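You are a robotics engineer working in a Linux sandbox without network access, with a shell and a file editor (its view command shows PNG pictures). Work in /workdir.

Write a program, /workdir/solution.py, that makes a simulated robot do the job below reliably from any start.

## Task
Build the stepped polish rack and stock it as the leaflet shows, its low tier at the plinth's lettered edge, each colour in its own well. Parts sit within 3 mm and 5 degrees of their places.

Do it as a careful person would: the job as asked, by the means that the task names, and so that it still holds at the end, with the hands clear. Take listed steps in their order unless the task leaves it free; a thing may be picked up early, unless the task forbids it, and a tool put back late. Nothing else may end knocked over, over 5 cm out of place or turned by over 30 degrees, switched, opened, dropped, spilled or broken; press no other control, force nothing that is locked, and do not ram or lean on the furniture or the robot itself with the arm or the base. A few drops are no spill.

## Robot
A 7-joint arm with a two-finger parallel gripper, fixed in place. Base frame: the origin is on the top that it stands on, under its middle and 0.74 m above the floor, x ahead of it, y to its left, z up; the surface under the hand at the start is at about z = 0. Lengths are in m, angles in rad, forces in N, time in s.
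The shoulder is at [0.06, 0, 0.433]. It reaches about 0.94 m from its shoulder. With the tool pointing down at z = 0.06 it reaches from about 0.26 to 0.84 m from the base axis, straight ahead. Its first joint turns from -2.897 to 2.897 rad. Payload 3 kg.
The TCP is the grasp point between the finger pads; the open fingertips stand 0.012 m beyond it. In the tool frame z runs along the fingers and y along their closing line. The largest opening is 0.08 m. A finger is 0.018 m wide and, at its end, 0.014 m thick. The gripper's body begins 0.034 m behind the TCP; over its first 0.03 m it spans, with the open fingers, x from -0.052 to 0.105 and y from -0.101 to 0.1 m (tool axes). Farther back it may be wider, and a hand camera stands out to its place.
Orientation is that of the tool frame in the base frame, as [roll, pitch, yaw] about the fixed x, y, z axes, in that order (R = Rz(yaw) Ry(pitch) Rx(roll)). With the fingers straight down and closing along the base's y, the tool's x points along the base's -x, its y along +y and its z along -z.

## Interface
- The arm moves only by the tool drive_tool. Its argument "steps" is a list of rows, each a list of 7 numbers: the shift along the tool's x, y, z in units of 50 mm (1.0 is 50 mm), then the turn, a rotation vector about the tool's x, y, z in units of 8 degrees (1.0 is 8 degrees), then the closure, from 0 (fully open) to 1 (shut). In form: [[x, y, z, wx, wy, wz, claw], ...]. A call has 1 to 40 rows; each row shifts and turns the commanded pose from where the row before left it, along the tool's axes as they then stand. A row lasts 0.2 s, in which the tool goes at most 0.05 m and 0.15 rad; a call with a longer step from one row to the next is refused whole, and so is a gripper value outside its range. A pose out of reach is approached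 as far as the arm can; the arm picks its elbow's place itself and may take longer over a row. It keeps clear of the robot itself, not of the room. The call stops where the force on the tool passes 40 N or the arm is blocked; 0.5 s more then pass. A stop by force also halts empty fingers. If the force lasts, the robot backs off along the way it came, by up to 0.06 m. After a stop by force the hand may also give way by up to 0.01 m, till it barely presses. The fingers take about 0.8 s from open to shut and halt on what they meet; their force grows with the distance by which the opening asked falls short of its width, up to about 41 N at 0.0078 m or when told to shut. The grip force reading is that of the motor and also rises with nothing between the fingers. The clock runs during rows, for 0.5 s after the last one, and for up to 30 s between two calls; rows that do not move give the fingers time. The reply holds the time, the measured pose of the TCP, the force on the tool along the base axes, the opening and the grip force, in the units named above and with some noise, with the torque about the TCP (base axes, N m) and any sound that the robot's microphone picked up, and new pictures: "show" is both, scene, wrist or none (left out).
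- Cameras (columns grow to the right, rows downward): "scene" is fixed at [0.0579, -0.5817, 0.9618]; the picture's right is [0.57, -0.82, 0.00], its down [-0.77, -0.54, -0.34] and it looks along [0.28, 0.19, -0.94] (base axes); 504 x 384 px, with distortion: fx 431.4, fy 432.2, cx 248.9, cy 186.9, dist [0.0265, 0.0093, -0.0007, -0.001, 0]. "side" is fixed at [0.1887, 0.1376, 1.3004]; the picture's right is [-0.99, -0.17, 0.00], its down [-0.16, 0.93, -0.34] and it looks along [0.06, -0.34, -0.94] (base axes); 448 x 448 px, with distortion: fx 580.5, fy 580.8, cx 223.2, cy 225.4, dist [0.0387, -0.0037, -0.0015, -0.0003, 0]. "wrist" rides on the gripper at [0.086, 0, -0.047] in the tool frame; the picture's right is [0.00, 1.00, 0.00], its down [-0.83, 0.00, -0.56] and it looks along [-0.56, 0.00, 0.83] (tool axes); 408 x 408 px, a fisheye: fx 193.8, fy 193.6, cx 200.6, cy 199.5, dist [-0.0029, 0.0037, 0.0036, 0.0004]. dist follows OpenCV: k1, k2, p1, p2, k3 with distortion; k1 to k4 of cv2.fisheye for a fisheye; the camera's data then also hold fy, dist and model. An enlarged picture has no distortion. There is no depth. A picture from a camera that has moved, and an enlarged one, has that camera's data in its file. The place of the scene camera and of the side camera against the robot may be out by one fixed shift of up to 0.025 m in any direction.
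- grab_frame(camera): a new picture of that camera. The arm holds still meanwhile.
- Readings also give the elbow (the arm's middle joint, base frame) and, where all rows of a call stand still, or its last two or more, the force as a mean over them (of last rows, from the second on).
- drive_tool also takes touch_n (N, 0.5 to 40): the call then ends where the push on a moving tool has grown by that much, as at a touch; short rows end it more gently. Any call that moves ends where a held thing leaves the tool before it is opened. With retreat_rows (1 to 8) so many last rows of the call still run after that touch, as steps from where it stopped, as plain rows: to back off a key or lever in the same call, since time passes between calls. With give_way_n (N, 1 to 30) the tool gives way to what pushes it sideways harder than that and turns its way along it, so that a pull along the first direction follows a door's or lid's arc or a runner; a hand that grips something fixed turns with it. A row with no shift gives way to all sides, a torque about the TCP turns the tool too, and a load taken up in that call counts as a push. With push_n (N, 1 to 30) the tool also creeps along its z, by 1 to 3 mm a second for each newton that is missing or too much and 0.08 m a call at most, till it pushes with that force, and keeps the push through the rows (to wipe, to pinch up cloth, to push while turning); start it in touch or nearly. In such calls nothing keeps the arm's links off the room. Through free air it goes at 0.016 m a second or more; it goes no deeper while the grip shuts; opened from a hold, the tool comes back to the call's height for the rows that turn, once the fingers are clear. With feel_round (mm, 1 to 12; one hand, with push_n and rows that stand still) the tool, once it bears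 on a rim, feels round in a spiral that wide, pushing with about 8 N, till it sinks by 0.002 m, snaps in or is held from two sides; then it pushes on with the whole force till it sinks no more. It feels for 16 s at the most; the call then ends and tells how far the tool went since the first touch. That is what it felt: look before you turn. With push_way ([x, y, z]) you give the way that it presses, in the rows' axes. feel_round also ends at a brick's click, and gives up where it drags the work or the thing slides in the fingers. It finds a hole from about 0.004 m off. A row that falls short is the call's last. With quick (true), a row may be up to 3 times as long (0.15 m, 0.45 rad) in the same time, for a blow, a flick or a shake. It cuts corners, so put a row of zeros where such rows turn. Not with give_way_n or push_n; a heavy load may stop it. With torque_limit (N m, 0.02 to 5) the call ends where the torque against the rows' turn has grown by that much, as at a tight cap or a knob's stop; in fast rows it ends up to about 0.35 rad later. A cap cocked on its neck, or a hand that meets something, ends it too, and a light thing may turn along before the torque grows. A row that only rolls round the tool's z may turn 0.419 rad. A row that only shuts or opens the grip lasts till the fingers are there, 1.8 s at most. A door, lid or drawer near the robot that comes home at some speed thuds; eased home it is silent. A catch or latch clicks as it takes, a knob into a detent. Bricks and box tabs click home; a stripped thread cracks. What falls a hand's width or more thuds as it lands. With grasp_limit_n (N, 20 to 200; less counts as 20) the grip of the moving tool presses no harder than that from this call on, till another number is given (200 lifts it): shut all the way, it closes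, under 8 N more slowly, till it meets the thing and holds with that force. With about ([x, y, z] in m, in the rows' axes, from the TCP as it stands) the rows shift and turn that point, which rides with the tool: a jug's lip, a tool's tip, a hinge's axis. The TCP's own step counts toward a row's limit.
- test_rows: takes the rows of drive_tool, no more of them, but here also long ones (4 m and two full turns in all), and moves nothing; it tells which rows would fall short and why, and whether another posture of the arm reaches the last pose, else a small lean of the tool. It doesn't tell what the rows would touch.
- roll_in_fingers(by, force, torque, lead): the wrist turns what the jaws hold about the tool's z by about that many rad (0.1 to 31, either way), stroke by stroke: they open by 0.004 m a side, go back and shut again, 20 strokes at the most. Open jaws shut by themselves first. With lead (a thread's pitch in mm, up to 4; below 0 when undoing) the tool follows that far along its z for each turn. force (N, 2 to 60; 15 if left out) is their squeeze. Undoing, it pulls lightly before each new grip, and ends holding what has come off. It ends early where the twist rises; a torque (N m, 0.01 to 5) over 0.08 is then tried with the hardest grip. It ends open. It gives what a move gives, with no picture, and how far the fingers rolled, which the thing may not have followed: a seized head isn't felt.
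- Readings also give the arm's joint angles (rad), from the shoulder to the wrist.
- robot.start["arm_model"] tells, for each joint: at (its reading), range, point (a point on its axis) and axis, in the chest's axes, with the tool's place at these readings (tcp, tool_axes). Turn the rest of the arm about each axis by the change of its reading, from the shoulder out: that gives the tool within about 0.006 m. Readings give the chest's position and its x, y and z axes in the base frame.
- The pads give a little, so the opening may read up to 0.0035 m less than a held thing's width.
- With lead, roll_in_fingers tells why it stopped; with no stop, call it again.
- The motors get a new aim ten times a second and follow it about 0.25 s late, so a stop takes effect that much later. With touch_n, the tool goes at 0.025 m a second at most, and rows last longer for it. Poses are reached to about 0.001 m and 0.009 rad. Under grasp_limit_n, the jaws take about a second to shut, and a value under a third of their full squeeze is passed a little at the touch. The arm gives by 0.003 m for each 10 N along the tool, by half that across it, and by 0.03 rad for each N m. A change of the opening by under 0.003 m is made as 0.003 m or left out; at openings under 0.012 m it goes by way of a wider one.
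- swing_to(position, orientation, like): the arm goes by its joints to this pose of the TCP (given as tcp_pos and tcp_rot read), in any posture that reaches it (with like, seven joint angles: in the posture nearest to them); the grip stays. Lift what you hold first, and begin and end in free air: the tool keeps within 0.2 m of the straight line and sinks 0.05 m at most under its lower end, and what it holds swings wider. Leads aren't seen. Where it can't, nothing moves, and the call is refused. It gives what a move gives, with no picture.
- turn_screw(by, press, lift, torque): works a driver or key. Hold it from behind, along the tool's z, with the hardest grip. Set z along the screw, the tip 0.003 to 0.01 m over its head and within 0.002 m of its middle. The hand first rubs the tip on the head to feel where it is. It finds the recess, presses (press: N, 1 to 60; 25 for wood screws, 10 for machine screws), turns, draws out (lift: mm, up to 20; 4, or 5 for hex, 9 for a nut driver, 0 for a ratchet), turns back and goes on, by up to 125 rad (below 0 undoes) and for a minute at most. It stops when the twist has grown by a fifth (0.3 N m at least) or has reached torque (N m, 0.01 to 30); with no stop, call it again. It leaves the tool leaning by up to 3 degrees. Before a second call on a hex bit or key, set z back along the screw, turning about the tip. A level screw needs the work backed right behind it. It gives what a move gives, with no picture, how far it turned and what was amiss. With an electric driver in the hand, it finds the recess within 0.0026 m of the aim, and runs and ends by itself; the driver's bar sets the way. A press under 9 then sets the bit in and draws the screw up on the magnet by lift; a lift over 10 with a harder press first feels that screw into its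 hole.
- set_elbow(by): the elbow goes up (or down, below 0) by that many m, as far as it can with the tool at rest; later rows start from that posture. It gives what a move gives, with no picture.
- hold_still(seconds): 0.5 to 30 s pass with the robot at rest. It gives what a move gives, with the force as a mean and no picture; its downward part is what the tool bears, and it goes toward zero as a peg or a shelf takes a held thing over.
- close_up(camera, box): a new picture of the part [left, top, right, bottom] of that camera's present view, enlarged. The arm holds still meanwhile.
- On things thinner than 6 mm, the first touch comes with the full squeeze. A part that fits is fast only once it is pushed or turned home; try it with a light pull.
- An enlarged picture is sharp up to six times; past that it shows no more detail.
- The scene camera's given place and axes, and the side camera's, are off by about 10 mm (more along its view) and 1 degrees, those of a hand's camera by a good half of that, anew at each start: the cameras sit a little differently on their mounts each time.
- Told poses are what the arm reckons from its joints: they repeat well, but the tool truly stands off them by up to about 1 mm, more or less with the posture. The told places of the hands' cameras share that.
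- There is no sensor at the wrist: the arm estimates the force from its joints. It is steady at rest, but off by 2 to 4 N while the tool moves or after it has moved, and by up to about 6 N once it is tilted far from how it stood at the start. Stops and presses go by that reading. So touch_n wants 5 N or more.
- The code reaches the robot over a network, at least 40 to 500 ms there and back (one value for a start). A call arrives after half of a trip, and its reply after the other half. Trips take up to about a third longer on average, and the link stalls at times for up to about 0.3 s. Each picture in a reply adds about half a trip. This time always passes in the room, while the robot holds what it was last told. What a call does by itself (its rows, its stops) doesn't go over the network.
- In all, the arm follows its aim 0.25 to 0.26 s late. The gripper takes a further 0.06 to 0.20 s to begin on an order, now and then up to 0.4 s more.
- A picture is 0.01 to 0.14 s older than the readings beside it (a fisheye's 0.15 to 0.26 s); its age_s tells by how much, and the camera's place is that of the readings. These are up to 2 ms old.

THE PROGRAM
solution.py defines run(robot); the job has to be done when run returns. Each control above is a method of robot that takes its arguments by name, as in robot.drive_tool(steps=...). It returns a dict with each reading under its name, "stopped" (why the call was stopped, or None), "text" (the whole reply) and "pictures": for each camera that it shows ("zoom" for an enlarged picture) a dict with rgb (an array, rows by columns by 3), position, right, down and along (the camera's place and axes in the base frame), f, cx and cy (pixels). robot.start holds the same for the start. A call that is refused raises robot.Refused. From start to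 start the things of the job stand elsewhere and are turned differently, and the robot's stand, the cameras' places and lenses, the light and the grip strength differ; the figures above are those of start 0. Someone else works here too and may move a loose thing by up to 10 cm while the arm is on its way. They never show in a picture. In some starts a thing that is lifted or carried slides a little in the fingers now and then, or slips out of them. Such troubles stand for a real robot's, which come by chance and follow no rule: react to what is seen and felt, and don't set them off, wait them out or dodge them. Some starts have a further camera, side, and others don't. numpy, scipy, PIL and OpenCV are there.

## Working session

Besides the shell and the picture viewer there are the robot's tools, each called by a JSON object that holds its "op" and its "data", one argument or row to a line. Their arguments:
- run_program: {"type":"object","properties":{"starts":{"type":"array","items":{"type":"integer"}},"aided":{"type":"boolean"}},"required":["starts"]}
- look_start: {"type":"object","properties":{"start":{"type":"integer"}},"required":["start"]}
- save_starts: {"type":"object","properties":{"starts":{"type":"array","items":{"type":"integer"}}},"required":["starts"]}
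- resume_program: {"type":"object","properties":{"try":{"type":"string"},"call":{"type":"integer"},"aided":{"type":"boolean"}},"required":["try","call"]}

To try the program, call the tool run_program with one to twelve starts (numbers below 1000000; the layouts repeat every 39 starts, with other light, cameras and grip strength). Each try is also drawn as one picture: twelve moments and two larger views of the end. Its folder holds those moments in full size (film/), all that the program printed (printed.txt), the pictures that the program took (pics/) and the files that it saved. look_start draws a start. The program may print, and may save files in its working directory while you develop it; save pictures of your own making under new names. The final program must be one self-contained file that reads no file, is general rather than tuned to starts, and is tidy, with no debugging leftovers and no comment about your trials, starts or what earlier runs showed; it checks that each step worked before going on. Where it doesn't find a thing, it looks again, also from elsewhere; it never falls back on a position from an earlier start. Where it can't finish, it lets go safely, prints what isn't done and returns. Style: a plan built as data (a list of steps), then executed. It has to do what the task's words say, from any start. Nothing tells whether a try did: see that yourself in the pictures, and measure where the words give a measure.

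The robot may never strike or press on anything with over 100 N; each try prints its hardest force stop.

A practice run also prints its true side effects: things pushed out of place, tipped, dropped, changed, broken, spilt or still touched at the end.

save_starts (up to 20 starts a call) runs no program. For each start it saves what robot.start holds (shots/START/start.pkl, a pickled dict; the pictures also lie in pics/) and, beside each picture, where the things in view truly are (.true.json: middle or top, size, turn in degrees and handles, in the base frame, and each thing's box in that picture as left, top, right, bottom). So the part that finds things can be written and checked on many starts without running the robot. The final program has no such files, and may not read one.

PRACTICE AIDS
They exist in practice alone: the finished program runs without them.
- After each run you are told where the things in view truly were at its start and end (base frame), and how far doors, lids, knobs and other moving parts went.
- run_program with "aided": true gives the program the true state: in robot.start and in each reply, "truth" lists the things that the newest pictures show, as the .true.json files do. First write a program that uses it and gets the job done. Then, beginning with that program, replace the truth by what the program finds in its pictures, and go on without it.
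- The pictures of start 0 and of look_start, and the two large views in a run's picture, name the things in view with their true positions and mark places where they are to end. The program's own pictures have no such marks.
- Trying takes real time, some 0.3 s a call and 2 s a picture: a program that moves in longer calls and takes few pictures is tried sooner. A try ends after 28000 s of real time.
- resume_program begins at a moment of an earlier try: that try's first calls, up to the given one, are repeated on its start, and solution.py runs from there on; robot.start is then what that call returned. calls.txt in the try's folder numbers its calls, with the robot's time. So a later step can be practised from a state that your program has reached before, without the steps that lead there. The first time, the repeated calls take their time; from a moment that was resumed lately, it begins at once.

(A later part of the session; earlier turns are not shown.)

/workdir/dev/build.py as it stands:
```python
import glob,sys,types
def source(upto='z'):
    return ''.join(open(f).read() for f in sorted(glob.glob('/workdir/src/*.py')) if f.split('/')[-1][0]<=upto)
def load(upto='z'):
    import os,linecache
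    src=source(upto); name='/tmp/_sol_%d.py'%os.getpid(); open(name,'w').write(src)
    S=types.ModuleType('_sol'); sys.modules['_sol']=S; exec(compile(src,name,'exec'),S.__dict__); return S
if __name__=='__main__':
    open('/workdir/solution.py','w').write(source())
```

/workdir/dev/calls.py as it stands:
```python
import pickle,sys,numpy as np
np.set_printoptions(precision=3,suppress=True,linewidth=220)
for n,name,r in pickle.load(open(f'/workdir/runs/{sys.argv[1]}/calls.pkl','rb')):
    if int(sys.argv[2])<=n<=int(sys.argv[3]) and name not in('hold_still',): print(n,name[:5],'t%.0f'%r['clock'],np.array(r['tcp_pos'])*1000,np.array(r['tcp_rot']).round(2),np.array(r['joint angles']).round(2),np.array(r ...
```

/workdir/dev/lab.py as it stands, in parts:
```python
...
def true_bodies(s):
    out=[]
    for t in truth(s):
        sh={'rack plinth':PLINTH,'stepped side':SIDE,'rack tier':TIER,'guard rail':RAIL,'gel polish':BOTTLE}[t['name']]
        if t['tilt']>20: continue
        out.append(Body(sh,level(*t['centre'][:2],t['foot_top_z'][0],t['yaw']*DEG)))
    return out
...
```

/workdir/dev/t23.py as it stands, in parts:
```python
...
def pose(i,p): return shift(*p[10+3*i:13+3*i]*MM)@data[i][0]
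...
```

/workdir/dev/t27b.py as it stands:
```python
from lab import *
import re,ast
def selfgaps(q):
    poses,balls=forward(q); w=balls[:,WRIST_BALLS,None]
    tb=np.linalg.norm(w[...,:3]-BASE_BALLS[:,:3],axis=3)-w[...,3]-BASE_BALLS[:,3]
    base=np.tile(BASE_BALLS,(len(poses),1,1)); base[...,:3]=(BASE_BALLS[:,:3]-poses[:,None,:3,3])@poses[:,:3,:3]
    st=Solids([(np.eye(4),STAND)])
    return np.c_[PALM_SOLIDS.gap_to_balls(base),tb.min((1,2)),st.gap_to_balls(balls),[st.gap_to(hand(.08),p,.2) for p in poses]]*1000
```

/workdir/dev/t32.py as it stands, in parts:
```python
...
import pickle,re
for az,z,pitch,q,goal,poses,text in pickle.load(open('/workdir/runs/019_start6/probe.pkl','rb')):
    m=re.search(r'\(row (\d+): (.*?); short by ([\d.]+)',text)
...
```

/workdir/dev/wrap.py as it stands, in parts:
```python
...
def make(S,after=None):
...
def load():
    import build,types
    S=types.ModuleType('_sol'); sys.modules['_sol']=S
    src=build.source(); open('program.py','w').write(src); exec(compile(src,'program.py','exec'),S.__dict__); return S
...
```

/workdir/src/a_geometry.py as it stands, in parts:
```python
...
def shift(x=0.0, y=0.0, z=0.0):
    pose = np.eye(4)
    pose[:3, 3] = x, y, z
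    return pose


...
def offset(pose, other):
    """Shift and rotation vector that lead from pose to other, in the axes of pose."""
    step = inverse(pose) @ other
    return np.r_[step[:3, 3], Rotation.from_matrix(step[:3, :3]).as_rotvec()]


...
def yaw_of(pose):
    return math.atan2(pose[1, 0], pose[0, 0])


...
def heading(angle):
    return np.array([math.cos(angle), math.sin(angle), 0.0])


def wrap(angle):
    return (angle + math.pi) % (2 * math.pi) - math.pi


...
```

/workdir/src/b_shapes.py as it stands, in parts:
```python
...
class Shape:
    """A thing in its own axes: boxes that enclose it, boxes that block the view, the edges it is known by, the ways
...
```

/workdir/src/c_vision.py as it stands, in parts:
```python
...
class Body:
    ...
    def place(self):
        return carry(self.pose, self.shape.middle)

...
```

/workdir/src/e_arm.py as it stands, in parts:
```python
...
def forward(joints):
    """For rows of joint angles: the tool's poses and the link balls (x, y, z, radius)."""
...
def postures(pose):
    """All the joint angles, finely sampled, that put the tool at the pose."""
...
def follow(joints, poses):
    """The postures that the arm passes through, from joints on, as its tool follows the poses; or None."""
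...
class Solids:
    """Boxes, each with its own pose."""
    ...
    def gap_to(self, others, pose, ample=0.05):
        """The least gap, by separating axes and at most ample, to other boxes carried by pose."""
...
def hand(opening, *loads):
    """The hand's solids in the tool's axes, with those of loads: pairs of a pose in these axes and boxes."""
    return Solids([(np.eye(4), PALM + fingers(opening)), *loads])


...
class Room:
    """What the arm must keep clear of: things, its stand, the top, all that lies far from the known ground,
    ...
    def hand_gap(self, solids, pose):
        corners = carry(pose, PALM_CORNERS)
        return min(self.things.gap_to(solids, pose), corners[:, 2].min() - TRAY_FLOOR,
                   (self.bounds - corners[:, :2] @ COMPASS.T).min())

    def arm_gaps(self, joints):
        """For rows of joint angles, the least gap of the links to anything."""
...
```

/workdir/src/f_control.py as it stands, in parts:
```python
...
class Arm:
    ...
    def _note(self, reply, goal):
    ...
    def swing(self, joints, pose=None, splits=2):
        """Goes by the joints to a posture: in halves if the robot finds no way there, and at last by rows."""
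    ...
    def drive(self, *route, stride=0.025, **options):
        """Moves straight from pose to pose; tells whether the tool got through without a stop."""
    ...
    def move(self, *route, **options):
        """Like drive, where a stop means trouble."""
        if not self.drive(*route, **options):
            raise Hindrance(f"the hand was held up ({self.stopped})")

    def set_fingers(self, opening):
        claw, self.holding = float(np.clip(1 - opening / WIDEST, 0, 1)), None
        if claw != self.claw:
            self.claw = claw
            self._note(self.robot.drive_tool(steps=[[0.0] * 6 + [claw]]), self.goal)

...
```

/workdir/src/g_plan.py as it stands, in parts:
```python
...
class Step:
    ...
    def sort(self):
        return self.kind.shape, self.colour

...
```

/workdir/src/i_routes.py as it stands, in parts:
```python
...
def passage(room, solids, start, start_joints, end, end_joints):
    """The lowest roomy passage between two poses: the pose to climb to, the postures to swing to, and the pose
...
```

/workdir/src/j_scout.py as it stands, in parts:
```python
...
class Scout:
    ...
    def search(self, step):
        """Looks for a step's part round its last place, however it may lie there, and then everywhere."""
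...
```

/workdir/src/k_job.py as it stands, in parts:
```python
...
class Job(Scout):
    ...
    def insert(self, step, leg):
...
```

```bash
cd /workdir; python3 dev/calls.py 020_start24 182 203 | cut -c1-200; grep -E "blocked" runs/020_start24/log.txt | cut -c1-170; python3 dev/calls.py 020_start24 345 375 | cut -c1-200
```

```text
182 drive t306 [ 380.2 -281.3  109.5] [ 3.14  0.   -1.58] [-0.96  0.44  0.15  2.56 -0.43  0.16 -1.96] [-0.3 -1.3 -0.6] w3.9 
183 drive t317 [ 380.2 -280.8  159.6] [ 3.14  0.   -1.58] [-1.08  0.28  0.3   2.62 -0.31  0.27 -2.06] [ 1.   0.4 -0.6] w3.9 
184 swing t319 [ 365.5 -222.5  212.7] [ 2.9  -0.21 -0.27] [-1.    0.01  0.2   2.8  -1.33  0.11 -2.33] [ 0.2 -0.6 -1.3] w3.9 
185 swing t321 [ 329.4 -175.5  221.8] [ 2.78 -0.1   0.38] [-0.98 -0.12  0.18  2.9  -1.83  0.03 -2.48] [ 1.2 -2.1  0.3] w3.9 
186 swing t322 [ 266.  -140.1  220.2] [2.8  0.12 0.99] [-1.11 -0.26  0.29  2.99 -2.34 -0.06 -2.62] [-0.1 -2.   0.7] w3.9 
187 swing t324 [275.3 -75.5 171.8] [2.96 0.06 1.28] [-1.    0.01  0.36  2.94 -2.32 -0.   -2.74] [-0.6 -1.6 -0.7] w3.9 
188 swing t325 [269.5 -42.5 146.8] [3.04 0.02 1.42] [-0.76  0.16  0.23  2.91 -2.34  0.02 -2.76] [ 0.  -1.1  0.2] w3.5 
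189 drive t327 [262.3 -28.9 134.1] [3.09 0.   1.48] [-0.71  0.22  0.21  2.9  -2.32  0.04 -2.82] [ 0.6 -1.2 -0.4] w3.5 
195 drive t330 [263.2 -28.6 122.2] [3.09 0.   1.48] [-0.75  0.28  0.26  2.88 -2.38  0.08 -2.75] [ 0.  -0.6  0.4] w3.5 
196 drive t332 [263.3 -29.  105.1] [3.09 0.   1.48] [-0.79  0.36  0.3   2.84 -2.44  0.14 -2.7 ] [ 0.5 -1.2  0.2] w3.5 
197 drive t333 [263.1 -28.8 111.4] [3.09 0.   1.48] [-0.78  0.34  0.29  2.86 -2.42  0.12 -2.71] [ 0.9 -0.5  0.5] w3.5 
203 drive t336 [262.6 -28.2 121.8] [3.09 0.   1.48] [-0.75  0.28  0.26  2.88 -2.38  0.08 -2.74] [ 0.8 -1.  -0.4] w3.5 
   #653 drive_tool t=919 F=[1.0, -0.2, -0.2] w=0.014 stopped in row 3: the arm was blocked (hand on something outside); the commanded at [0.4465, -0.2884, 0.4193] []
   #654 drive_tool t=920 F=[1.3, 0.4, -0.5] w=0.014 stopped in row 2: the arm was blocked (hand on something outside); the commanded at [0.4437, -0.2864, 0.4192] []
   #655 drive_tool t=922 F=[0.3, -1.2, 0.5] w=0.014 stopped in row 2: the arm was blocked (hand on something outside); the commanded at [0.4415, -0.2842, 0.4192] []
   #656 drive_tool t=923 F=[0.3, -0.7, 0.4] w=0.014 stopped in row 2: the arm was blocked (hand on something outside); the commanded at [0.439, -0.2827, 0.4192] []
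   #657 drive_tool t=925 F=[0.9, -0.2, 0.2] w=0.014 stopped in row 2: the arm was blocked (hand on something outside); the commanded at [0.4375, -0.2811, 0.4191] []
   #658 drive_tool t=926 F=[0.0, -0.8, -1.6] w=0.014 stopped in row 2: the arm was blocked (hand on something outside); the commanded at [0.4353, -0.2795, 0.4194] []
   #659 drive_tool t=927 F=[1.2, 0.0, -1.1] w=0.014 stopped in row 2: the arm was blocked (hand on something outside); the commanded at [0.4342, -0.2787, 0.4194] []
   #660 drive_tool t=929 F=[0.9, -0.7, -0.9] w=0.014 stopped in row 2: the arm was blocked (hand on something outside); the commanded at [0.4318, -0.2767, 0.4196] []
   #661 drive_tool t=930 F=[0.5, 0.3, -0.8] w=0.014 stopped in row 2: the arm was blocked (hand on something outside); the commanded at [0.4301, -0.2756, 0.4197] []
   #662 drive_tool t=932 F=[1.5, -0.1, 1.1] w=0.014 stopped in row 2: the arm was blocked (hand on something outside); the commanded at [0.4279, -0.2738, 0.4198] []
   #663 drive_tool t=933 F=[1.2, 0.4, -1.1] w=0.014 stopped in row 2: the arm was blocked (hand on something outside); the commanded at [0.4265, -0.2728, 0.4201] []
   #664 drive_tool t=934 F=[-0.1, 0.9, -0.1] w=0.014 stopped in row 2: the arm was blocked (hand on something outside); the commanded at [0.4252, -0.2716, 0.4203] []
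   #665 drive_tool t=936 F=[-0.3, -0.2, -1.0] w=0.014 stopped in row 2: the arm was blocked (hand on something outside); the commanded at [0.4237, -0.2701, 0.4205] []
   #666 drive_tool t=937 F=[-0.4, -0.9, -0.7] w=0.014 stopped in row 2: the arm was blocked (hand on something outside); the commanded at [0.4222, -0.2685, 0.421] []
   #667 drive_tool t=938 F=[-0.2, -0.2, -0.5] w=0.014 stopped in row 1: the arm was blocked; the commanded pose is now the measured on at [0.4214, -0.2682, 0.4215] []
   #668 drive_tool t=940 F=[0.5, 0.1, -0.9] w=0.014 stopped in row 2: the arm was blocked (forearm on something outside); the comman at [0.4199, -0.2684, 0.4224] []
   #669 drive_tool t=941 F=[0.4, 0.4, -0.5] w=0.014 stopped in row 2: the arm was blocked (forearm on something outside); the comman at [0.4175, -0.2684, 0.4227] []
   #670 drive_tool t=942 F=[-0.1, 0.7, -1.4] w=0.014 stopped in row 2: the arm was blocked (forearm on something outside); the comman at [0.4158, -0.2689, 0.4231] []
   #671 drive_tool t=944 F=[1.0, 0.5, -0.4] w=0.014 stopped in row 2: the arm was blocked (forearm on something outside); the comman at [0.414, -0.2692, 0.4235] []
345 swing t500 [212.9 125.1 200.3] [ 3.05 -0.15  2.11] [-0.13 -0.06  0.3   2.98 -2.32 -0.26 -2.74] [ 0.7 -0.1 -0.2] w3.9 
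346 swing t501 [234.9  95.6 182.6] [ 3.06 -0.13  1.97] [-0.22  0.02  0.21  2.98 -2.26 -0.18 -2.85] [ 0.5 -1.3  0.3] w3.9 
347 drive t502 [242.9  79.8 172.8] [ 3.07 -0.11  1.91] [-0.31  0.07  0.24  2.96 -2.28 -0.14 -2.84] [ 0.5 -0.8 -1.4] w3.9 
348 drive t504 [240.9  81.6 174.6] [ 3.08 -0.11  1.92] [-0.24  0.06  0.19  2.95 -2.32 -0.16 -2.79] [1.4 0.1 0.5] w3.9 
349 drive t506 [240.   83.3 174.6] [ 3.07 -0.11  1.93] [-0.28  0.06  0.22  2.97 -2.26 -0.15 -2.86] [ 0.9  0.1 -0.5] w3.9 
356 drive t509 [240.   83.3 174.7] [ 3.07 -0.11  1.93] [-0.28  0.06  0.21  2.97 -2.26 -0.15 -2.86] [ 0.8  0.2 -0.3] w3.9 
357 drive t510 [240.   83.3 174.7] [ 3.07 -0.11  1.93] [-0.28  0.06  0.21  2.97 -2.26 -0.15 -2.86] [ 0.8  0.2 -0.4] w3.9 
358 drive t511 [240.   81.8 180.9] [ 3.07 -0.11  1.93] [-0.15  0.04  0.14  2.94 -2.41 -0.18 -2.66] [-0.1 -0.4  0. ] w3.9 
365 drive t514 [239.7  80.9 187.2] [ 3.07 -0.11  1.93] [-0.11  0.02  0.13  2.92 -2.52 -0.22 -2.51] [-0.7 -1.3 -0.4] w3.9 
366 drive t516 [240.2  82.9 175.5] [ 3.07 -0.11  1.93] [-0.23  0.06  0.19  2.95 -2.35 -0.16 -2.75] [ 0.3 -0.5 -0.5] w3.9 
367 drive t517 [240.2  82.1 181.7] [ 3.07 -0.11  1.93] [-0.16  0.04  0.16  2.93 -2.44 -0.19 -2.62] [ 0.5  0.  -1.2] w3.9 
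374 drive t520 [239.6  80.8 187.1] [ 3.07 -0.11  1.93] [-0.13  0.02  0.15  2.92 -2.52 -0.21 -2.51] [ 1.2 -0.5  0. ] w3.9 
375 drive t522 [240.3  82.  175.4] [ 3.07 -0.11  1.93] [-0.26  0.06  0.22  2.95 -2.35 -0.16 -2.75] [-0.1  0.6 -0.8] w3.9 
```

```bash
cd /workdir/dev; grep -E "STEP|fit_rack" ../runs/020_start24/log.txt | head -24 | cut -c1-120; python3 - <<'EOF'
from t27b import *
for q in ([-0.71,0.22,0.21,2.9,-2.32,0.04,-2.82],[-0.75,0.28,0.26,2.88,-2.38,0.08,-2.75],[-0.79,0.36,0.3,2.84,-2.44,0.14,-2.7],[-0.28,0.06,0.21,2.97,-2.26,-0.15,-2.86],[-0.11,0.02,0.13,2.92,-2.52,-0.22,-2.51],[-1.76,0.04,1.42,3.03,-0.36,0.11,-0.04],[-1.106,-0.253,0.29,2.987,-2.343,-0.057,-2.62],[-0.592,0.285,0.145,2.895,-2.292,0.054,-2.83]):
    q=np.array(q); print(q,selfgaps(q)[0].round(),forward(q)[0][0][:3,3])
import pickle
for n,name,r in pickle.load(open('/workdir/runs/020_start1/calls.pkl','rb')):
    if r['stopped'] and 'body' in r['stopped']: q=np.array(r['joint angles']); print(n,q,selfgaps(q)[0].round(),r['tcp_pos'])
EOF
```

```text
STEP left side #0 t=0
   fit fit_rack #40: plinth [-0.1  0.2  0.2 -0.1 -0.5  0. ] 0.99 
   fit fit_rack #47: plinth [ 0.5 -0.1 -0.  -0.  -0.  -0. ] 0.91 
STEP right side #47 t=142
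   fit fit_rack #67: plinth [-0.1  0.5 -0.2  0.1 -0.   0.1] 0.97 0.86 
   fit fit_rack #74: plinth [-0.2  0.  -0.4  0.1 -0.  -0.5] 0.72 0.82 
STEP low tier #74 t=174
   fit fit_rack #99: plinth [-0.2  0.1  0.1  0.   0.1  2.1] 0.74 0.87 0.80 
   fit fit_rack #107: plinth [-0.3 -0.1  0.  -0.   0.1  1.2] 0.75 0.84 0.86 
   fit fit_rack #114: plinth [ 0.2  0.   0.2  0.   0.  -1.5] 0.87 0.83 0.88 
STEP middle tier #114 t=219
   fit fit_rack #135: plinth [ 0.  -0.8 -0.3 -0.   0.  -0.3] 0.88 0.69 0.65 0.00 
   fit fit_rack #142: plinth [-0.3  0.  -0.2 -0.1  0.1  1.1] 0.87 0.70 0.67 0.92 
STEP top tier #142 t=255
   fit fit_rack #162: plinth [-0.3  1.1 -0.5  0.2 -0.  -0.5] 0.38 0.00 0.00 0.94 0.92 
   fit fit_rack #169: plinth [ 0.2  0.4 -0.1  0.2 -0.   2. ] 0.06 0.00 0.00 0.96 0.96 
STEP rail of the low tier #169 t=287
   fit fit_rack #194: plinth [ 0.  -0.9  0.4 -0.7  1.6  0.5] 0.43 0.42 0.27 0.95 0.95 0.97 
   fit fit_rack #202: plinth [ 0.2 -0.2  0.5 -0.9  1.1 -0.3] 0.50 0.67 0.28 0.97 0.92 0.87 
   fit fit_rack #210: plinth [-0.   0.2  0.7 -1.   1.2 -0.4] 0.40 0.75 0.39 0.97 0.92 0.88 
   fit fit_rack #218: plinth [ 0.1  0.1  0.7 -1.   1.2  0.2] 0.47 0.71 0.35 0.98 0.91 0.86 
   fit fit_rack #226: plinth [-0.  -0.3  0.5 -1.   1.2  0.1] 0.38 0.62 0.32 0.97 0.90 0.88 
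   fit fit_rack #234: plinth [ 0.1  0.2  0.7 -1.1  1.2 -0.1] 0.37 0.67 0.42 0.98 0.92 0.89 
STEP rail of the low tier #238 t=365
[-0.71  0.22  0.21  2.9  -2.32  0.04 -2.82] [ 33.  43. 132.  51.] [ 0.26 -0.03  0.13]
[-0.75  0.28  0.26  2.88 -2.38  0.08 -2.75] [ 29.  49. 121.  46.] [ 0.26 -0.03  0.12]
[-0.79  0.36  0.3   2.84 -2.44  0.14 -2.7 ] [ 34.  59. 108.  37.] [ 0.27 -0.03  0.11]
[-0.28  0.06  0.21  2.97 -2.26 -0.15 -2.86] [ 24.  19. 121.  68.] [0.24 0.08 0.17]
[-0.11  0.02  0.13  2.92 -2.52 -0.22 -2.51] [ 20.  25. 111.  81.] [0.24 0.08 0.19]
[-1.76  0.04  1.42  3.03 -0.36  0.11 -0.04] [125.  42.  83. 107.] [ 0.34 -0.07  0.17]
[-1.11 -0.25  0.29  2.99 -2.34 -0.06 -2.62] [ 53.  17.  96. 105.] [ 0.27 -0.14  0.22]
[-0.59  0.28  0.14  2.9  -2.29  0.05 -2.83] [ 22.  42. 120.  37.] [ 0.25 -0.01  0.12]
78 [-2.37  0.24  1.87  3.01 -0.84  0.3   0.27] [121.  11.  77. 130.] [0.3419, -0.0652, 0.1897]
196 [-2.08  0.1   1.67  3.01 -0.64  0.17  0.15] [124.  24.  77. 113.] [0.3432, -0.0613, 0.1738]
197 [-2.19  0.15  1.75  3.01 -0.73  0.22  0.22] [122.  19.  76. 119.] [0.3424, -0.0597, 0.1779]
314 [-2.18  0.14  1.75  3.01 -0.73  0.21  0.21] [122.  19.  76. 122.] [0.3426, -0.0596, 0.1779]
384 [-2.22  0.15  1.78  3.01 -0.75  0.22  0.23] [122.  17.  76. 121.] [0.3428, -0.0589, 0.1796]
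435 [-2.35  0.24  1.87  3.   -0.84  0.3   0.27] [122.  12.  77. 130.] [0.3427, -0.0617, 0.1895]
441 [-2.39  0.29  1.92  3.01 -0.88  0.35  0.31] [119.   9.  78. 137.] [0.3429, -0.0555, 0.1956]
457 [-2.16  0.12  1.72  3.02 -0.7   0.18  0.17] [123.  20.  76. 115.] [0.3426, -0.0632, 0.176]
458 [-2.17  0.12  1.73  3.01 -0.71  0.18  0.18] [123.  19.  76. 115.] [0.3425, -0.0631, 0.1765]
633 [-2.21  0.14  1.77  3.01 -0.74  0.21  0.22] [123.  17.  76. 117.] [0.3427, -0.0605, 0.1785]
634 [-2.2   0.14  1.76  3.01 -0.74  0.21  0.22] [123.  18.  76. 117.] [0.3427, -0.0604, 0.1784]
635 [-2.2   0.14  1.76  3.01 -0.74  0.21  0.22] [123.  18.  76. 117.] [0.3427, -0.0604, 0.1784]
636 [-2.2   0.14  1.76  3.01 -0.74  0.21  0.22] [123.  18.  76. 117.] [0.3427, -0.0604, 0.1784]
```

```bash
cd /workdir; cat > solution.py <<'EOF'
import sys; sys.path.insert(0,'/workdir/dev')
import wrap,pickle,os,time,numpy as np
def run(robot):
    S=wrap.load(); S.SELF_MARGIN=0
    def after(r):
        arm=S.Arm(r); out=[]; t0=time.time(); arm.set_fingers(0.014); so=S.hand(0.014)
        rng=np.random.default_rng(int(os.getcwd().split('start')[-1]))
        def rows(a,poses):
            P=[a]+poses; return [(S.offset(p,q)/np.repeat([0.05,8*S.DEG],3)).tolist()+[arm.claw] for p,q in zip(P,P[1:])]
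        B=lambda x,y,z:S.Body(S.Shape('b',[S.box(x,y,z)]),np.eye(4))
        room=S.Room([B((.05,.5),(.15,.42),(0,.03)),B((.33,.55),(.15,.35),(0,.14)),B((.05,.5),(-.42,-.17),(0,.085)),B((.2,.42),(-.13,.11),(0,.025)),B((.52,.7),(-.45,.1),(0,.3))],[np.array([.45,0,0]),np.array([.3,.25,0]),np.array([.3,-.35,0])],[])
        while len(out)<70 and time.time()-t0<500:
            az=rng.choice([90,-90,rng.uniform(-180,180),rng.uniform(-180,180)]); pitch=rng.choice([0,rng.uniform(-25,25)]); roll=rng.choice([0,0,rng.uniform(-10,10)])
            th=rng.uniform(-.8,.8); z=rng.uniform(.045,.22); way=np.array([-1.,0,0]) if rng.random()<.5 else -S.heading(th)
            p=S.aim(np.array([.06,0,z])+rng.uniform(.2,.27)*S.heading(th),az*S.DEG+th*(rng.random()<.5),pitch*S.DEG,roll*S.DEG)
            opts=S.postures(p)
            if not len(opts): continue
            opts=opts[rng.permutation(len(opts))[:60]]; g=room.arm_gaps(opts); opts=opts[(g>.03)&(opts[:,3]<3.0)&(np.abs(opts[:,2])<1.1)&(np.abs(opts[:,1])>.12)]
            if not len(opts) or room.hand_gap(so,p)<.02: continue
            q=opts[0]; poses=[S.shift(*way*d)@p for d in np.arange(1,15)*.005]
            qq=q; n=0
            for P in poses:
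                f=S.follow(qq,[P])
                if f is None or np.abs(f[-1]-qq).max()>.08: break
                qq=f[-1]; n+=1
                if room.arm_gaps(qq)[0]<-.005: break
            if n<2 or room.arm_gaps(qq)[0]>.012 or qq[3]>3.03: continue
            r2=S.Room([],[np.array([.45,0,0])],[]); r2.things=S.Solids([(np.eye(4),[S.box((.05,.5),(.15,.42),(0,.03)),S.box((.05,.5),(-.42,-.17),(0,.085))])])
            if min(r2.things.gap_to(so,P) for P in poses[:n])<.01: continue
            try:
                here,stops,there=S.passage(room,so,arm.goal,arm.joints,p,q)
                arm.move(here); arm.goal=arm.pose
                for s in stops[:-1]: arm.swing(s); arm.goal=arm.pose
                arm.swing(stops[-1],there); arm.goal=arm.pose; arm.move(p); arm.goal=arm.pose
            except S.Trouble as e:
                say(e); arm.goal=arm.pose; continue
            text=r.test_rows(steps=rows(arm.goal,poses[:n]))['text']
            q0=arm.joints.copy()
            arm._note(r.drive_tool(steps=rows(arm.goal,poses[:n]),touch_n=15),None)
            out.append(dict(text=text,q0=q0,q=arm.joints.copy(),pose=arm.pose.copy(),want=poses[n-1],poses=poses[:n],stopped=arm.stopped))
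            pickle.dump(out,open('probe.pkl','wb'))
            arm.drive(p,stride=.01); arm.goal=arm.pose
    run,say=wrap.make(S,after); run(robot)
EOF
```

```text
(no output)
```

{"op": "run_program", "data": {
  "starts": [24,63]
}}

```text
start 24: the program ran to its end; ended at 411 s after 209 calls; force stops 0; side effects: none; picture: runs/021_start24/film.png
truly, at the start (base frame, m): rack plinth middle [0.315, -0.015, 0.01], turned -90.0 degrees; stepped side middle [0.393, 0.246, 0.066], turned 172.0 degrees; stepped side middle [0.443, 0.239, 0.066], turned 172.0 degrees; rack tier middle [0.193, 0.275, 0.016], turned -98.0 degrees; guard rail middle [0.38, -0.28, 0.026], turned -90.0 degrees; gel polish middle [0.213, -0.267, 0.042], turned 76.0 degrees; gel polish middle [0.317, -0.364, 0.042], turned 125.0 degrees; gel polish middle [0.265, -0.214, 0.042], turned -90.0 degrees; rack tier middle [0.267, 0.264, 0.016], turned -98.0 degrees; guard rail middle [0.415, -0.28, 0.026], turned -90.0 degrees; gel polish middle [0.265, -0.346, 0.042], turned -90.0 degrees; gel polish middle [0.109, -0.237, 0.034], turned -126.0 degrees; gel polish middle [0.323, -0.28, 0.042], turned -90.0 degrees; rack tier middle [0.34, 0.254, 0.016], turned -98.0 degrees; guard rail middle [0.45, -0.28, 0.026], turned -90.0 degrees; gel polish middle [0.269, -0.272, 0.042], turned 36.0 degrees
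truly, at the end (base frame, m): rack plinth middle [0.315, -0.015, 0.01], turned -90.0 degrees; stepped side middle [0.393, 0.246, 0.066], turned 172.0 degrees; stepped side middle [0.443, 0.239, 0.066], turned 172.0 degrees; rack tier middle [0.193, 0.275, 0.016], turned -98.0 degrees; guard rail middle [0.38, -0.28, 0.026], turned -90.0 degrees; gel polish middle [0.213, -0.267, 0.042], turned 76.0 degrees; gel polish middle [0.317, -0.364, 0.042], turned 125.0 degrees; gel polish middle [0.265, -0.214, 0.042], turned -90.0 degrees; rack tier middle [0.267, 0.264, 0.016], turned -98.0 degrees; guard rail middle [0.415, -0.28, 0.026], turned -90.0 degrees; gel polish middle [0.265, -0.346, 0.042], turned -90.0 degrees; gel polish middle [0.109, -0.237, 0.034], turned -126.0 degrees; gel polish middle [0.323, -0.28, 0.042], turned -90.0 degrees; rack tier middle [0.34, 0.254, 0.016], turned -98.0 degrees; guard rail middle [0.45, -0.28, 0.026], turned -90.0 degrees; gel polish middle [0.269, -0.272, 0.042], turned 36.0 degrees
EXC     return self._answer()
           ~~~~~~~~~~~~^^
Refused: row 1 steps farther than a row can; nothing moved

start 63: the program ran to its end; ended at 515 s after 253 calls; force stops 0; side effects: none; picture: runs/021_start63/film.png
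truly, at the start (base frame, m): rack plinth middle [0.315, -0.015, 0.01], turned -90.0 degrees; stepped side middle [0.393, 0.246, 0.066], turned 172.0 degrees; stepped side middle [0.443, 0.239, 0.066], turned 172.0 degrees; rack tier middle [0.193, 0.275, 0.016], turned -98.0 degrees; guard rail middle [0.38, -0.28, 0.026], turned -90.0 degrees; gel polish middle [0.213, -0.267, 0.042], turned 76.0 degrees; gel polish middle [0.317, -0.364, 0.042], turned 125.0 degrees; gel polish middle [0.265, -0.214, 0.042], turned -90.0 degrees; rack tier middle [0.267, 0.264, 0.016], turned -98.0 degrees; guard rail middle [0.415, -0.28, 0.026], turned -90.0 degrees; gel polish middle [0.265, -0.346, 0.042], turned -90.0 degrees; gel polish middle [0.109, -0.237, 0.034], turned -126.0 degrees; gel polish middle [0.323, -0.28, 0.042], turned -90.0 degrees; rack tier middle [0.34, 0.254, 0.016], turned -98.0 degrees; guard rail middle [0.45, -0.28, 0.026], turned -90.0 degrees; gel polish middle [0.269, -0.272, 0.042], turned 36.0 degrees
truly, at the end (base frame, m): rack plinth middle [0.315, -0.015, 0.01], turned -90.0 degrees; stepped side middle [0.393, 0.246, 0.066], turned 172.0 degrees; stepped side middle [0.443, 0.239, 0.066], turned 172.0 degrees; rack tier middle [0.193, 0.275, 0.016], turned -98.0 degrees; guard rail middle [0.38, -0.28, 0.026], turned -90.0 degrees; gel polish middle [0.213, -0.267, 0.042], turned 76.0 degrees; gel polish middle [0.317, -0.364, 0.042], turned 125.0 degrees; gel polish middle [0.265, -0.214, 0.042], turned -90.0 degrees; rack tier middle [0.267, 0.264, 0.016], turned -98.0 degrees; guard rail middle [0.415, -0.28, 0.026], turned -90.0 degrees; gel polish middle [0.265, -0.346, 0.042], turned -90.0 degrees; gel polish middle [0.109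, -0.237, 0.034], turned -126.0 degrees; gel polish middle [0.323, -0.28, 0.042], turned -90.0 degrees; rack tier middle [0.34, 0.254, 0.016], turned -98.0 degrees; guard rail middle [0.45, -0.28, 0.026], turned -90.0 degrees; gel polish middle [0.269, -0.272, 0.042], turned 36.0 degrees
```

```bash
cd /workdir/dev; cat > t35.py <<'EOF'
from t27b import *
import pickle,re
D=[d for f in sorted(glob.glob('/workdir/runs/02[1-3]*/probe.pkl')) for d in pickle.load(open(f,'rb'))]
if __name__=='__main__':
  for d in D:
    m=re.search(r'\(row (\d+): (.*?); short by ([\d.]+)',d['text'])
    g=gap(d['pose'],d['want'])
    print(m[2][-16:] if m else '-','short %.0f %.2f'%(g[0]*1e3,g[1]),selfgaps(d['q'])[0].round(),d['q'],(d['pose'][:3,3]*1000).round(),(d['stopped'] or '')[18:60])
EOF
python3 t35.py; grep -v REFUSED ../runs/021_start24/log.txt | head -5 | cut -c1-200
```

```text
the robot's body short 12 0.01 [  2.  39.  79. 104.] [ 1.24  0.07 -0.18  2.9   2.51 -0.51 -3.42] [220.  63. 219.] 
the robot's body short 22 0.01 [22. 13. 86. 38.] [ 0.45  0.1  -0.12  2.96 -2.43 -0.03 -1.96] [203. 111. 154.] 
the robot's body short 19 0.00 [22. 20. 80. 51.] [ 0.65  0.17 -0.71  2.9   2.74  0.01 -1.23] [250. -76. 154.] 
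the robot's body short 41 0.00 [ 32.  24. 100.  47.] [ 0.12  0.18 -0.77  2.93 -2.16 -0.15  0.24] [248. -61. 154.] 
the robot's body short 18 0.01 [23. 36. 76. 77.] [ 0.88  0.15 -1.11  2.89 -2.47 -0.22  0.68] [251.   2. 173.] 
the robot's body short 38 0.01 [ 31.  54. 103.  45.] [ 0.04  0.26 -0.06  2.86 -2.32 -0.02 -2.4 ] [255.  60. 128.] 
the robot's body short 25 0.01 [18. 31. 88. 61.] [-1.59  0.14  1.14  2.91  2.46 -0.21 -0.63] [ 199. -122.  173.] 
the robot's body short 18 0.01 [ 17.  26. 114.  49.] [-0.15  0.13  0.84  2.94  2.42 -0.14 -1.13] [225.  69. 161.] 
the robot's body short 42 0.01 [ 32.  42. 119.  44.] [-0.25  0.18 -0.43  2.9  -2.29 -0.11  0.39] [246. -70. 148.] 
the robot's body short 18 0.00 [ 21.  32. 109.  33.] [-0.07  0.25  0.2   2.93 -2.27 -0.08  0.82] [200. 112. 140.] 
the robot's body short 40 0.00 [24. 26. 92. 51.] [ 1.65  0.23 -0.77  2.9   2.58 -0.04 -3.26] [245.  78. 157.] 
- short 0 0.01 [ 26.  -1. 107.  29.] [-0.34  0.1   1.18  3.03  2.51  0.27 -0.1 ] [183. 154. 144.] 
the robot's body short 36 0.00 [ 28.  64. 126.  69.] [-0.84  0.38  0.61  2.76 -2.78 -0.3   0.63] [243.  65. 168.] 
- short 1 0.01 [  6.  29. 121.  96.] [-0.29  0.05 -0.28  2.95 -2.37 -0.45 -2.9 ] [236.  22. 210.] 
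the robot's body short 47 0.01 [ 41.  36. 117.  63.] [-1.01  0.31  0.96  2.92 -2.36 -0.1   0.73] [238. 133. 177.] 
the robot's body short 36 0.01 [28. 54. 99. 35.] [-0.25  0.34  0.57  2.85  2.35  0.12 -0.49] [256.  72. 110.] 
the robot's body short 48 0.00 [ 35.  63. 125.  55.] [-0.35  0.32  0.34  2.77 -2.67 -0.21 -2.49] [242.  82. 149.] 
the robot's body short 43 0.01 [33. 43. 70. 53.] [ 1.8   0.34 -0.69  2.95  2.15 -0.04  0.16] [252.  76. 153.] 
the robot's body short 8 0.00 [ 34.  10. 116.  48.] [-0.2   0.15  0.93  2.98  2.46 -0.14  1.34] [195.  66. 158.] 
the robot's body short 35 0.00 [ 29.  53. 123.  21.] [-0.48  0.24  0.13  2.88  2.31 -0.04 -0.43] [ 215. -122.  132.] 
the robot's body short 36 0.01 [27. 41. 76. 57.] [ 0.94  0.17 -1.03  2.89 -2.42 -0.22  0.59] [251.  34. 169.] 
the robot's body short 18 0.00 [20. 17. 79. 68.] [ 0.69  0.21 -0.68  2.94 -2.09 -0.43 -0.12] [210. 115. 179.] 
the robot's body short 9 0.00 [21.  4. 76. 61.] [ 0.88  0.07 -0.97  2.94 -2.81 -0.17  1.94] [216.  10. 173.] 
the robot's body short 18 0.01 [ 10.  34. 136.  73.] [-0.65  0.16  1.31  2.95  2.27 -0.36 -3.2 ] [238.  34. 187.] 
the robot's body short 29 0.01 [22. 44. 98. 71.] [ 0.16  0.21 -0.56  2.88 -2.28 -0.4   0.3 ] [241.  28. 177.] 
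the robot's body short 25 0.00 [23. 15. 88. 45.] [ 0.38  0.17 -1.04  2.9  -2.83 -0.06  0.62] [ 202. -121.  158.] 
the robot's body short 23 0.01 [ 15.  51. 119.  65.] [-0.97  0.25  0.22  2.86 -2.43 -0.36 -2.97] [243. -14. 179.] 
the robot's body short 15 0.01 [21. 36. 77. 63.] [ 0.86  0.16 -1.17  2.89 -2.5  -0.24  0.64] [248. -15. 175.] 
the robot's body short 14 0.00 [31. 22. 84. 55.] [ 0.48  0.11 -0.67  2.92  2.61  0.01 -0.62] [247. -97. 160.] 
- short 8 0.01 [107.  24.  76.  82.] [ 0.87  0.27 -0.85  2.89 -1.93 -0.22 -1.66] [274.  76. 148.] the arm was blocked (arm near the robot's 
the robot's body short 33 0.00 [ 29.  47. 130.  37.] [-0.77  0.14  0.58  3.    1.91 -0.08 -3.07] [ 222. -110.  149.] 
the robot's body short 3 0.01 [ 2. 20. 98. 73.] [ 0.16  0.06 -1.12  2.88 -2.88 -0.24 -2.18] [ 177. -130.  185.] 
- short 1 0.01 [35. 12. 78. 13.] [ 1.2   0.25 -0.04  2.93  2.55  0.04  0.5 ] [163. 121. 124.] 
the robot's body short 22 0.01 [ 42.  21. 137.  89.] [-0.58  0.19  1.5   2.84  2.77 -0.35 -0.3 ] [179. 138. 198.] 
the robot's body short 23 0.01 [16. 32. 77. 55.] [ 0.82  0.13 -0.66  2.87 -2.7  -0.18  0.55] [236.  61. 167.] 
the robot's body short 29 0.00 [ 30.  47. 123.  34.] [-0.68  0.25 -0.08  2.88 -2.29 -0.02 -2.82] [242. -84. 129.] 
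the robot's body short 8 0.01 [ 10.  23. 110.  15.] [-1.12  0.24  0.06  2.93 -2.53  0.04 -0.06] [ 179. -111.  127.] 
the robot's body short 22 0.01 [ 16.  31. 114.  60.] [-1.06  0.29 -0.3   2.9  -2.14 -0.46 -0.18] [ 209. -107.  174.] 
the robot's body short 20 0.01 [28. 43. 79. 64.] [ 1.23  0.19 -1.09  2.9  -2.32 -0.22  0.91] [241.  80. 167.]  the arm was blocked (arm near the robot's
the robot's body short 4 0.01 [  7.   4. 104.  60.] [ 0.04  0.08 -0.63  2.96 -2.7  -0.21  0.09] [199. -41. 173.] 
the robot's body short 8 0.01 [  0.  29. 115.  93.] [-0.18  0.05 -0.16  2.91 -2.58 -0.41 -2.61] [223.  31. 203.] 
the robot's body short 40 0.01 [ 33.  58. 130.  49.] [-0.45  0.29  1.    2.89  2.17 -0.27 -0.35] [248.  51. 155.] 
the robot's body short 9 0.01 [13. -2. 91. 61.] [-1.54  0.24  0.56  3.   -2.31 -0.1  -2.32] [219. -33. 156.] 
the robot's body short 32 0.01 [ 29.  40. 103.  49.] [ 0.05  0.2  -0.95  2.9  -2.27 -0.2  -2.4 ] [ 224. -114.  161.]  the arm was blocked (arm near the robot's
the robot's body short 11 0.01 [31. 18. 90. 48.] [ 0.33  0.19 -0.71  2.97 -2.41 -0.2  -0.59] [202.  -0. 156.] 
the robot's body short 23 0.01 [14. 35. 99. 77.] [ 0.14  0.18  0.48  2.95  2.15 -0.47  0.04] [243. -22. 191.] 
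- short 0 0.00 [45. 46. 99. 64.] [ 0.14  0.18 -0.38  2.87 -2.24 -0.2   0.44] [271.  34. 160.] 
the robot's body short 24 0.01 [ 16.  26. 107.  32.] [-0.04  0.24  0.42  2.93  2.5   0.1   1.58] [225.  55. 121.] 
the robot's body short 25 0.00 [ 16.  36. 131.  72.] [-0.76  0.17  0.2   2.92 -2.31 -0.35 -2.95] [245.  26. 186.] 
- short 1 0.00 [  8.  26. 109.  90.] [-1.15  0.04  1.25  2.92  2.52 -0.35 -3.64] [224. -66. 200.] 
- short 1 0.00 [  7.   9. 100.  62.] [-1.33  0.07  0.81  2.92  2.88 -0.18 -1.83] [190. -98. 174.] 
the robot's body short 19 0.01 [ 9. 27. 87. 58.] [ 0.42  0.14 -1.09  2.93 -2.44 -0.2  -2.92] [226. -68. 169.] 
the robot's body short 31 0.00 [ 24.  55. 105.  29.] [ 0.01  0.31  0.1   2.86 -2.33  0.04  0.87] [238.  87. 116.] 
- short 1 0.01 [39. 49. 81. 62.] [ 0.6   0.21 -0.73  2.87 -2.28 -0.18  0.59] [264.  32. 154.] 
- short 0 0.01 [  2.  14. 134.  82.] [-0.54  0.03  1.16  2.88  2.82 -0.3  -0.65] [220.  63. 195.] 
the robot's body short 35 0.00 [ 20.  56.  86. 103.] [ 0.43  0.2  -1.33  2.79 -2.79 -0.48 -2.12] [ 186. -129.  211.] 
the robot's body short 42 0.01 [32. 36. 76. 54.] [ 0.98  0.44 -0.83  2.98  2.11 -0.09 -3.03] [ 211. -154.  173.] 
the robot's body short 40 0.01 [ 33.  79. 116.  39.] [-0.19  0.27  0.29  2.94  1.77  0.18 -3.24] [260.  -5. 108.] 
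the robot's body short 18 0.00 [  5.  23. 123.  80.] [-0.9   0.1   0.89  2.89  2.79 -0.33 -3.08] [206. -34. 187.] 
the robot's body short 29 0.01 [ 34.  50. 124.  48.] [-0.34  0.28  0.04  2.87 -2.28  0.01 -2.72] [263.  11. 124.] 
the robot's body short 41 0.01 [ 30.  72. 105.  35.] [ 0.01  0.28 -0.06  2.92  2.    0.23 -3.38] [256. -48. 107.] 
the robot's body short 44 0.00 [ 33.  41. 133.  42.] [-0.55  0.35  0.33  2.88 -2.21  0.13  0.23] [262.  38. 110.] 
the robot's body short 31 0.01 [ 31.  22. 130.  50.] [-0.45  0.14  0.87  2.89 -2.76 -0.05 -2.16] [216. 139. 166.] 
the robot's body short 16 0.01 [ 12.  41. 107.   9.] [-0.99  0.31  0.11  2.88 -2.5   0.05 -3.1 ] [211. -96. 115.] 
the robot's body short 45 0.01 [51. 35. 91. 67.] [ 0.32  0.19 -0.88  2.9  -2.22 -0.18  1.11] [255. -49. 158.] the arm was blocked (arm near the robot's 
- short 1 0.00 [46. 11. 77. 62.] [ 0.85  0.08 -0.93  2.91 -2.88 -0.18 -0.79] [228.   3. 175.] 
the robot's body short 45 0.00 [42. 33. 92. 76.] [-1.5   0.27  1.01  2.87 -2.65 -0.09  0.59] [280.   4. 173.] 
the robot's body short 23 0.01 [ 17.  37. 120.  91.] [ 2.88 -0.16 -2.09  2.99  2.05 -0.56 -2.88] [255.   4. 210.] 
the robot's body short 32 0.01 [25. 26. 93. 60.] [ 0.25  0.1  -1.33  2.89 -2.64 -0.15  1.38] [ 182. -159.  177.] the arm was blocked (arm near the robot's 
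the robot's body short 20 0.01 [ 17.  33. 113.  56.] [-0.15  0.15 -1.02  2.91 -2.46 -0.2  -2.67] [ 174. -146.  168.] 
- short 1 0.00 [ 35.  10. 104.  64.] [-0.05  0.05  1.2   2.94  2.59 -0.18  0.12] [177. 132. 179.] 
the robot's body short 35 0.00 [24. 38. 78. 62.] [ 1.2   0.17 -1.18  2.9  -2.43 -0.24  0.61] [244.  54. 174.] 
   #42 swing ended off by [ 0.08  0.04 -0.04  0.01 -0.11 -0.01  0.14]
   #98 swing ended off by [ 0.16  0.03 -0.   -0.01  0.58 -0.   -0.44]
   #185 drive_tool t=368 F=[0.5, 0.5, -0.8] w=0.014 stopped in row 5: the arm was blocked (arm near the robot's body); the commanded at [0.2735, 0.0755, 0.1478] []
   #195 swing ended off by [ 0.05 -0.13 -0.02 -0.04 -0.21  0.11  0.16]
   #201 swing ended off by [ 0.07  0.   -0.11  0.03  0.18 -0.   -0.22]
```

```bash
cd /workdir/dev; cat > t36.py <<'EOF'
from t35 import *
from scipy.optimize import least_squares
Bq=np.array([d['q'] for d in D if 'body' in d['text'] and not d['stopped'] and gap(d['pose'],d['want'])[0]>.006])
Bq=np.vstack([Bq,[[-0.71,0.22,0.21,2.9,-2.32,0.04,-2.82],[-0.79,0.36,0.3,2.84,-2.44,0.14,-2.7],[-0.28,0.06,0.21,2.97,-2.26,-0.15,-2.86]]])
F=np.array([r['joint angles'] for f in glob.glob('/workdir/runs/02*/calls.pkl') for n,name,r in pickle.load(open(f,'rb'))])
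F=np.unique(F.round(3),axis=0); g=selfgaps(F); F=F[(g[:,0]<70)|(g[:,1]<50)]
print(len(Bq),len(F))
PB,BB=forward(Bq); PF,BF=forward(F)
def parts(p,P,balls):
    base=np.array([[p[0],0,p[1],p[2]],[p[3],0,p[4],p[5]],[p[6],0,p[7],p[8]],[.06,0,.36,p[9]]])
    ys=np.linspace(-1,1,5)*p[10]; hand=np.c_[np.zeros(5),ys,np.full(5,p[11]),np.full(5,.035)]
    hand=np.vstack([hand,[p[12],0,p[13],p[14]]])
    H=np.concatenate([np.einsum('nij,kj->nki',P[:,:3,:3],hand[:,:3])+P[:,None,:3,3],np.tile(hand[:,3:],(len(P),1,1))],2)
    W=balls[:,WRIST_BALLS].copy(); W[...,3]+=p[15:23]
    A=np.concatenate([H,W],1)
    return np.linalg.norm(A[:,:,None,:3]-base[:,:3],axis=3)-A[:,:,None,3]-base[:,3]
p0=np.r_[.055,.11,.1,.057,.18,.09,.06,.26,.075,.08,.075,-.07,.088,-.055,.025,np.zeros(8)]
def res(p):
    b=parts(p,PB,BB).min((1,2)); f=parts(p,PF,BF).min((1,2))
    return np.r_[b/.002,np.minimum(f+.002,0)/.004,(p-p0)/.02]
best=None; rng=np.random.default_rng(0)
for k in range(12):
    r=least_squares(res,p0+rng.normal(0,.01,len(p0))*(k>0),loss='soft_l1')
    if best is None or r.cost<best.cost: best=r
p=best.x; print(best.cost,(p*1000).round())
G=parts(p,PB,BB)
for q,g,P in zip(Bq,G,PB): print('%.0f'%(g.min()*1e3),tuple(int(i) for i in np.unravel_index(g.argmin(),g.shape)),end='; ')
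f=parts(p,PF,BF).min((1,2)); print(np.sort(f)[:30]*1000)
EOF
OMP_NUM_THREADS=1 python3 t36.py
```

```text
58 774
68.37017801501453 [ 47. 107. 109.  72. 195.  81.  57. 252.  66.  90.  76. -75. 110. -56.  12.  -4.   4.  -3.   8.  21.  -1.  -3.   3.]
-2 (4, 3); 4 (10, 3); 2 (0, 1); -0 (4, 1); -2 (4, 1); 6 (0, 1); -3 (0, 1); 1 (0, 1); -2 (4, 1); 7 (4, 1); 6 (4, 1); 1 (4, 1); 26 (10, 3); 4 (0, 1); 2 (0, 1); -0 (0, 1); -2 (10, 3); -3 (0, 1); 0 (4, 1); 2 (4, 1); -2 (10, 3); 3 (4, 1); 2 (4, 1); 1 (10, 3); -2 (0, 1); -1 (4, 1); -0 (0, 1); -3 (4, 1); 2 (13, 3); 1 (4, 1); -3 (0, 1); -4 (4, 1); -1 (4, 1); -2 (0, 3); 2 (0, 1); -3 (0, 1); 4 (10, 3); -1 (0, 1); -4 (10, 3); -2 (0, 1); -2 (0, 1); 8 (4, 1); 8 (0, 3); 9 (4, 1); 2 (4, 1); 0 (5, 1); -1 (0, 1); -0 (4, 1); 0 (4, 1); 3 (0, 1); -1 (0, 1); 10 (4, 1); 12 (4, 1); -0 (0, 1); 1 (4, 1); -3 (0, 1); 2 (0, 1); -1 (0, 1); [-29.05  -5.46  -4.28  -4.12  -4.11  -4.03  -3.95  -3.71  -3.64  -3.6   -3.58  -3.52  -3.48  -3.44  -3.41  -3.16  -3.11  -3.    -2.97  -2.95  -2.94  -2.88  -2.84  -2.84  -2.75  -2.68  -2.68  -2.58
  -2.52  -2.49]
```

```bash
cd /workdir/dev; cat > t37.py <<'EOF'
from t35 import *
from scipy.optimize import least_squares
Bq=[d['q'] for d in D if ('body' in d['text'] and gap(d['pose'],d['want'])[0]>.006) or d['stopped']]
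Bq+=[[-0.71,0.22,0.21,2.9,-2.32,0.04,-2.82],[-0.79,0.36,0.3,2.84,-2.44,0.14,-2.7],[-0.28,0.06,0.21,2.97,-2.26,-0.15,-2.86],[-2.37,0.24,1.87,3.01,-0.84,0.3,0.27],[-2.19,0.15,1.75,3.01,-0.73,0.22,0.22]]
Bq=np.array(Bq)
F=np.array([r['joint angles'] for f in glob.glob('/workdir/runs/02*/calls.pkl') if 'start1/' not in f for n,name,r in pickle.load(open(f,'rb'))])
F=np.unique(F.round(3),axis=0); g=selfgaps(F); F=F[(g[:,0]<70)|(g[:,1]<50)]
PB,BB=forward(Bq); PF,BF=forward(F)
def parts(p,P,balls):
    base=np.array([[p[0],0,p[1],p[2]],[p[3],0,p[4],p[5]],[.06,0,p[6],p[7]],[.06,0,p[8],p[9]],[.06,0,.433,p[10]]])
    hand=np.array([[0,y*p[11],p[12],.035] for y in (-1,0,1)]+[[.09,0,-.055,p[13]]])
    H=np.concatenate([np.einsum('nij,kj->nki',P[:,:3,:3],hand[:,:3])+P[:,None,:3,3],np.tile(hand[:,3:],(len(P),1,1))],2)
    W=balls[:,WRIST_BALLS].copy(); W[...,3]+=p[14:22]
    A=np.concatenate([H,W],1)
    return np.linalg.norm(A[:,:,None,:3]-base[:,:3],axis=3)-A[:,:,None,3]-base[:,3]
p0=np.r_[.05,.11,.105,.072,.195,.081,.28,.07,.36,.085,.1,.076,-.075,.025,np.zeros(8)]
def res(p):
    b=parts(p,PB,BB).min((1,2)); f=parts(p,PF,BF).min((1,2))
    return np.r_[np.where(b>0,b/.002,b/.004),np.minimum(f+.004,0)/.006,(p-p0)/np.r_[np.full(14,.02),np.full(8,.008)]]
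best=None; rng=np.random.default_rng(0)
for k in range(16):
    r=least_squares(res,p0+rng.normal(0,.008,len(p0))*(k>0),loss='soft_l1',f_scale=2)
    if best is None or r.cost<best.cost: best=r
p=best.x; print(best.cost,(p*1000).round())
G=parts(p,PB,BB)
for q,g,P in zip(Bq,G,PB): print('%.0f'%(g.min()*1e3),tuple(int(i) for i in np.unravel_index(g.argmin(),g.shape)),end='; ')
f=parts(p,PF,BF).min((1,2)); print(np.sort(f)[:200:10]*1000)
EOF
OMP_NUM_THREADS=1 python3 t37.py; python3 - <<'EOF'
from lab import *
o=[]
for s in range(39):
    p=[b for b in true_bodies(s) if b.shape is PLINTH][0]; d=p.place[:2]-SHOULDER[:2]
    o.append((round(np.linalg.norm(d)*1000),s,round(math.degrees(wrap(yaw_of(p.pose)+math.pi/2-math.atan2(d[1],d[0]))))))
print(sorted(o))
EOF
```

```text
97.70342421694048 [ 50. 110. 105.  69. 205.  86. 279.  63. 385. 105. 120.  76. -84.   8.   0.   3.  -0.   0.  -4.  -0.   0.  -2.]
-5 (2, 3); 2 (8, 4); -2 (0, 1); -3 (2, 1); -4 (2, 1); 4 (0, 1); -7 (0, 1); -2 (0, 1); -5 (2, 1); 3 (2, 1); 3 (2, 1); -0 (2, 1); 17 (5, 4); 1 (0, 1); 0 (0, 1); -3 (0, 1); -6 (8, 4); -6 (0, 1); -2 (2, 1); -7 (5, 4); -13 (8, 4); 0 (2, 1); -1 (2, 1); -2 (8, 4); -5 (0, 1); -3 (2, 1); -4 (0, 1); 0 (5, 4); -6 (2, 1); 1 (11, 3); -2 (2, 1); -5 (0, 1); -8 (2, 1); -4 (2, 1); 12 (2, 1); -5 (0, 3); 1 (0, 1); -10 (5, 4); 7 (0, 1); 1 (8, 4); -3 (0, 1); -5 (2, 1); -5 (0, 1); -5 (0, 1); 5 (2, 1); 2 (0, 3); 4 (2, 1); 1 (2, 1); -1 (3, 1); -3 (0, 1); -2 (2, 1); -2 (2, 1); -2 (0, 1); -4 (0, 1); 12 (5, 4); 7 (2, 1); 8 (2, 1); 10 (8, 4); -4 (0, 1); -2 (2, 1); -5 (0, 1); -0 (0, 1); -4 (0, 1); -12 (5, 4); -4 (5, 4); [-17.31  -6.53  -5.64  -4.96  -4.62  -4.36  -3.84  -3.52  -3.37  -3.01  -2.81  -2.61  -2.09  -1.84  -1.57  -1.15  -0.71  -0.31  -0.14   0.21]
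[(245, 6, -3), (255, 24, 3), (274, 35, 3), (281, 1, 30), (283, 27, 24), (286, 23, -88), (291, 10, -8), (292, 11, -54), (293, 8, 26), (303, 30, -177), (305, 20, 87), (310, 17, 150), (311, 21, -153), (315, 28, -8), (322, 14, -77), (323, 29, 134), (338, 4, -157), (343, 9, -38), (351, 37, 46), (355, 26, -32), (360, 3, 49), (364, 34, 43), (367, 33, 40), (384, 36, -140), (392, 15, -64), (392, 22, 121), (396, 31, 49), (404, 13, 58), (405, 7, -146), (405, 19, 39), (405, 32, 46), (414, 5, -4), (423, 0, -141), (437, 38, 51), (451, 12, 53), (457, 16, 60), (459, 2, 136), (460, 25, 60), (465, 18, 146)]
```

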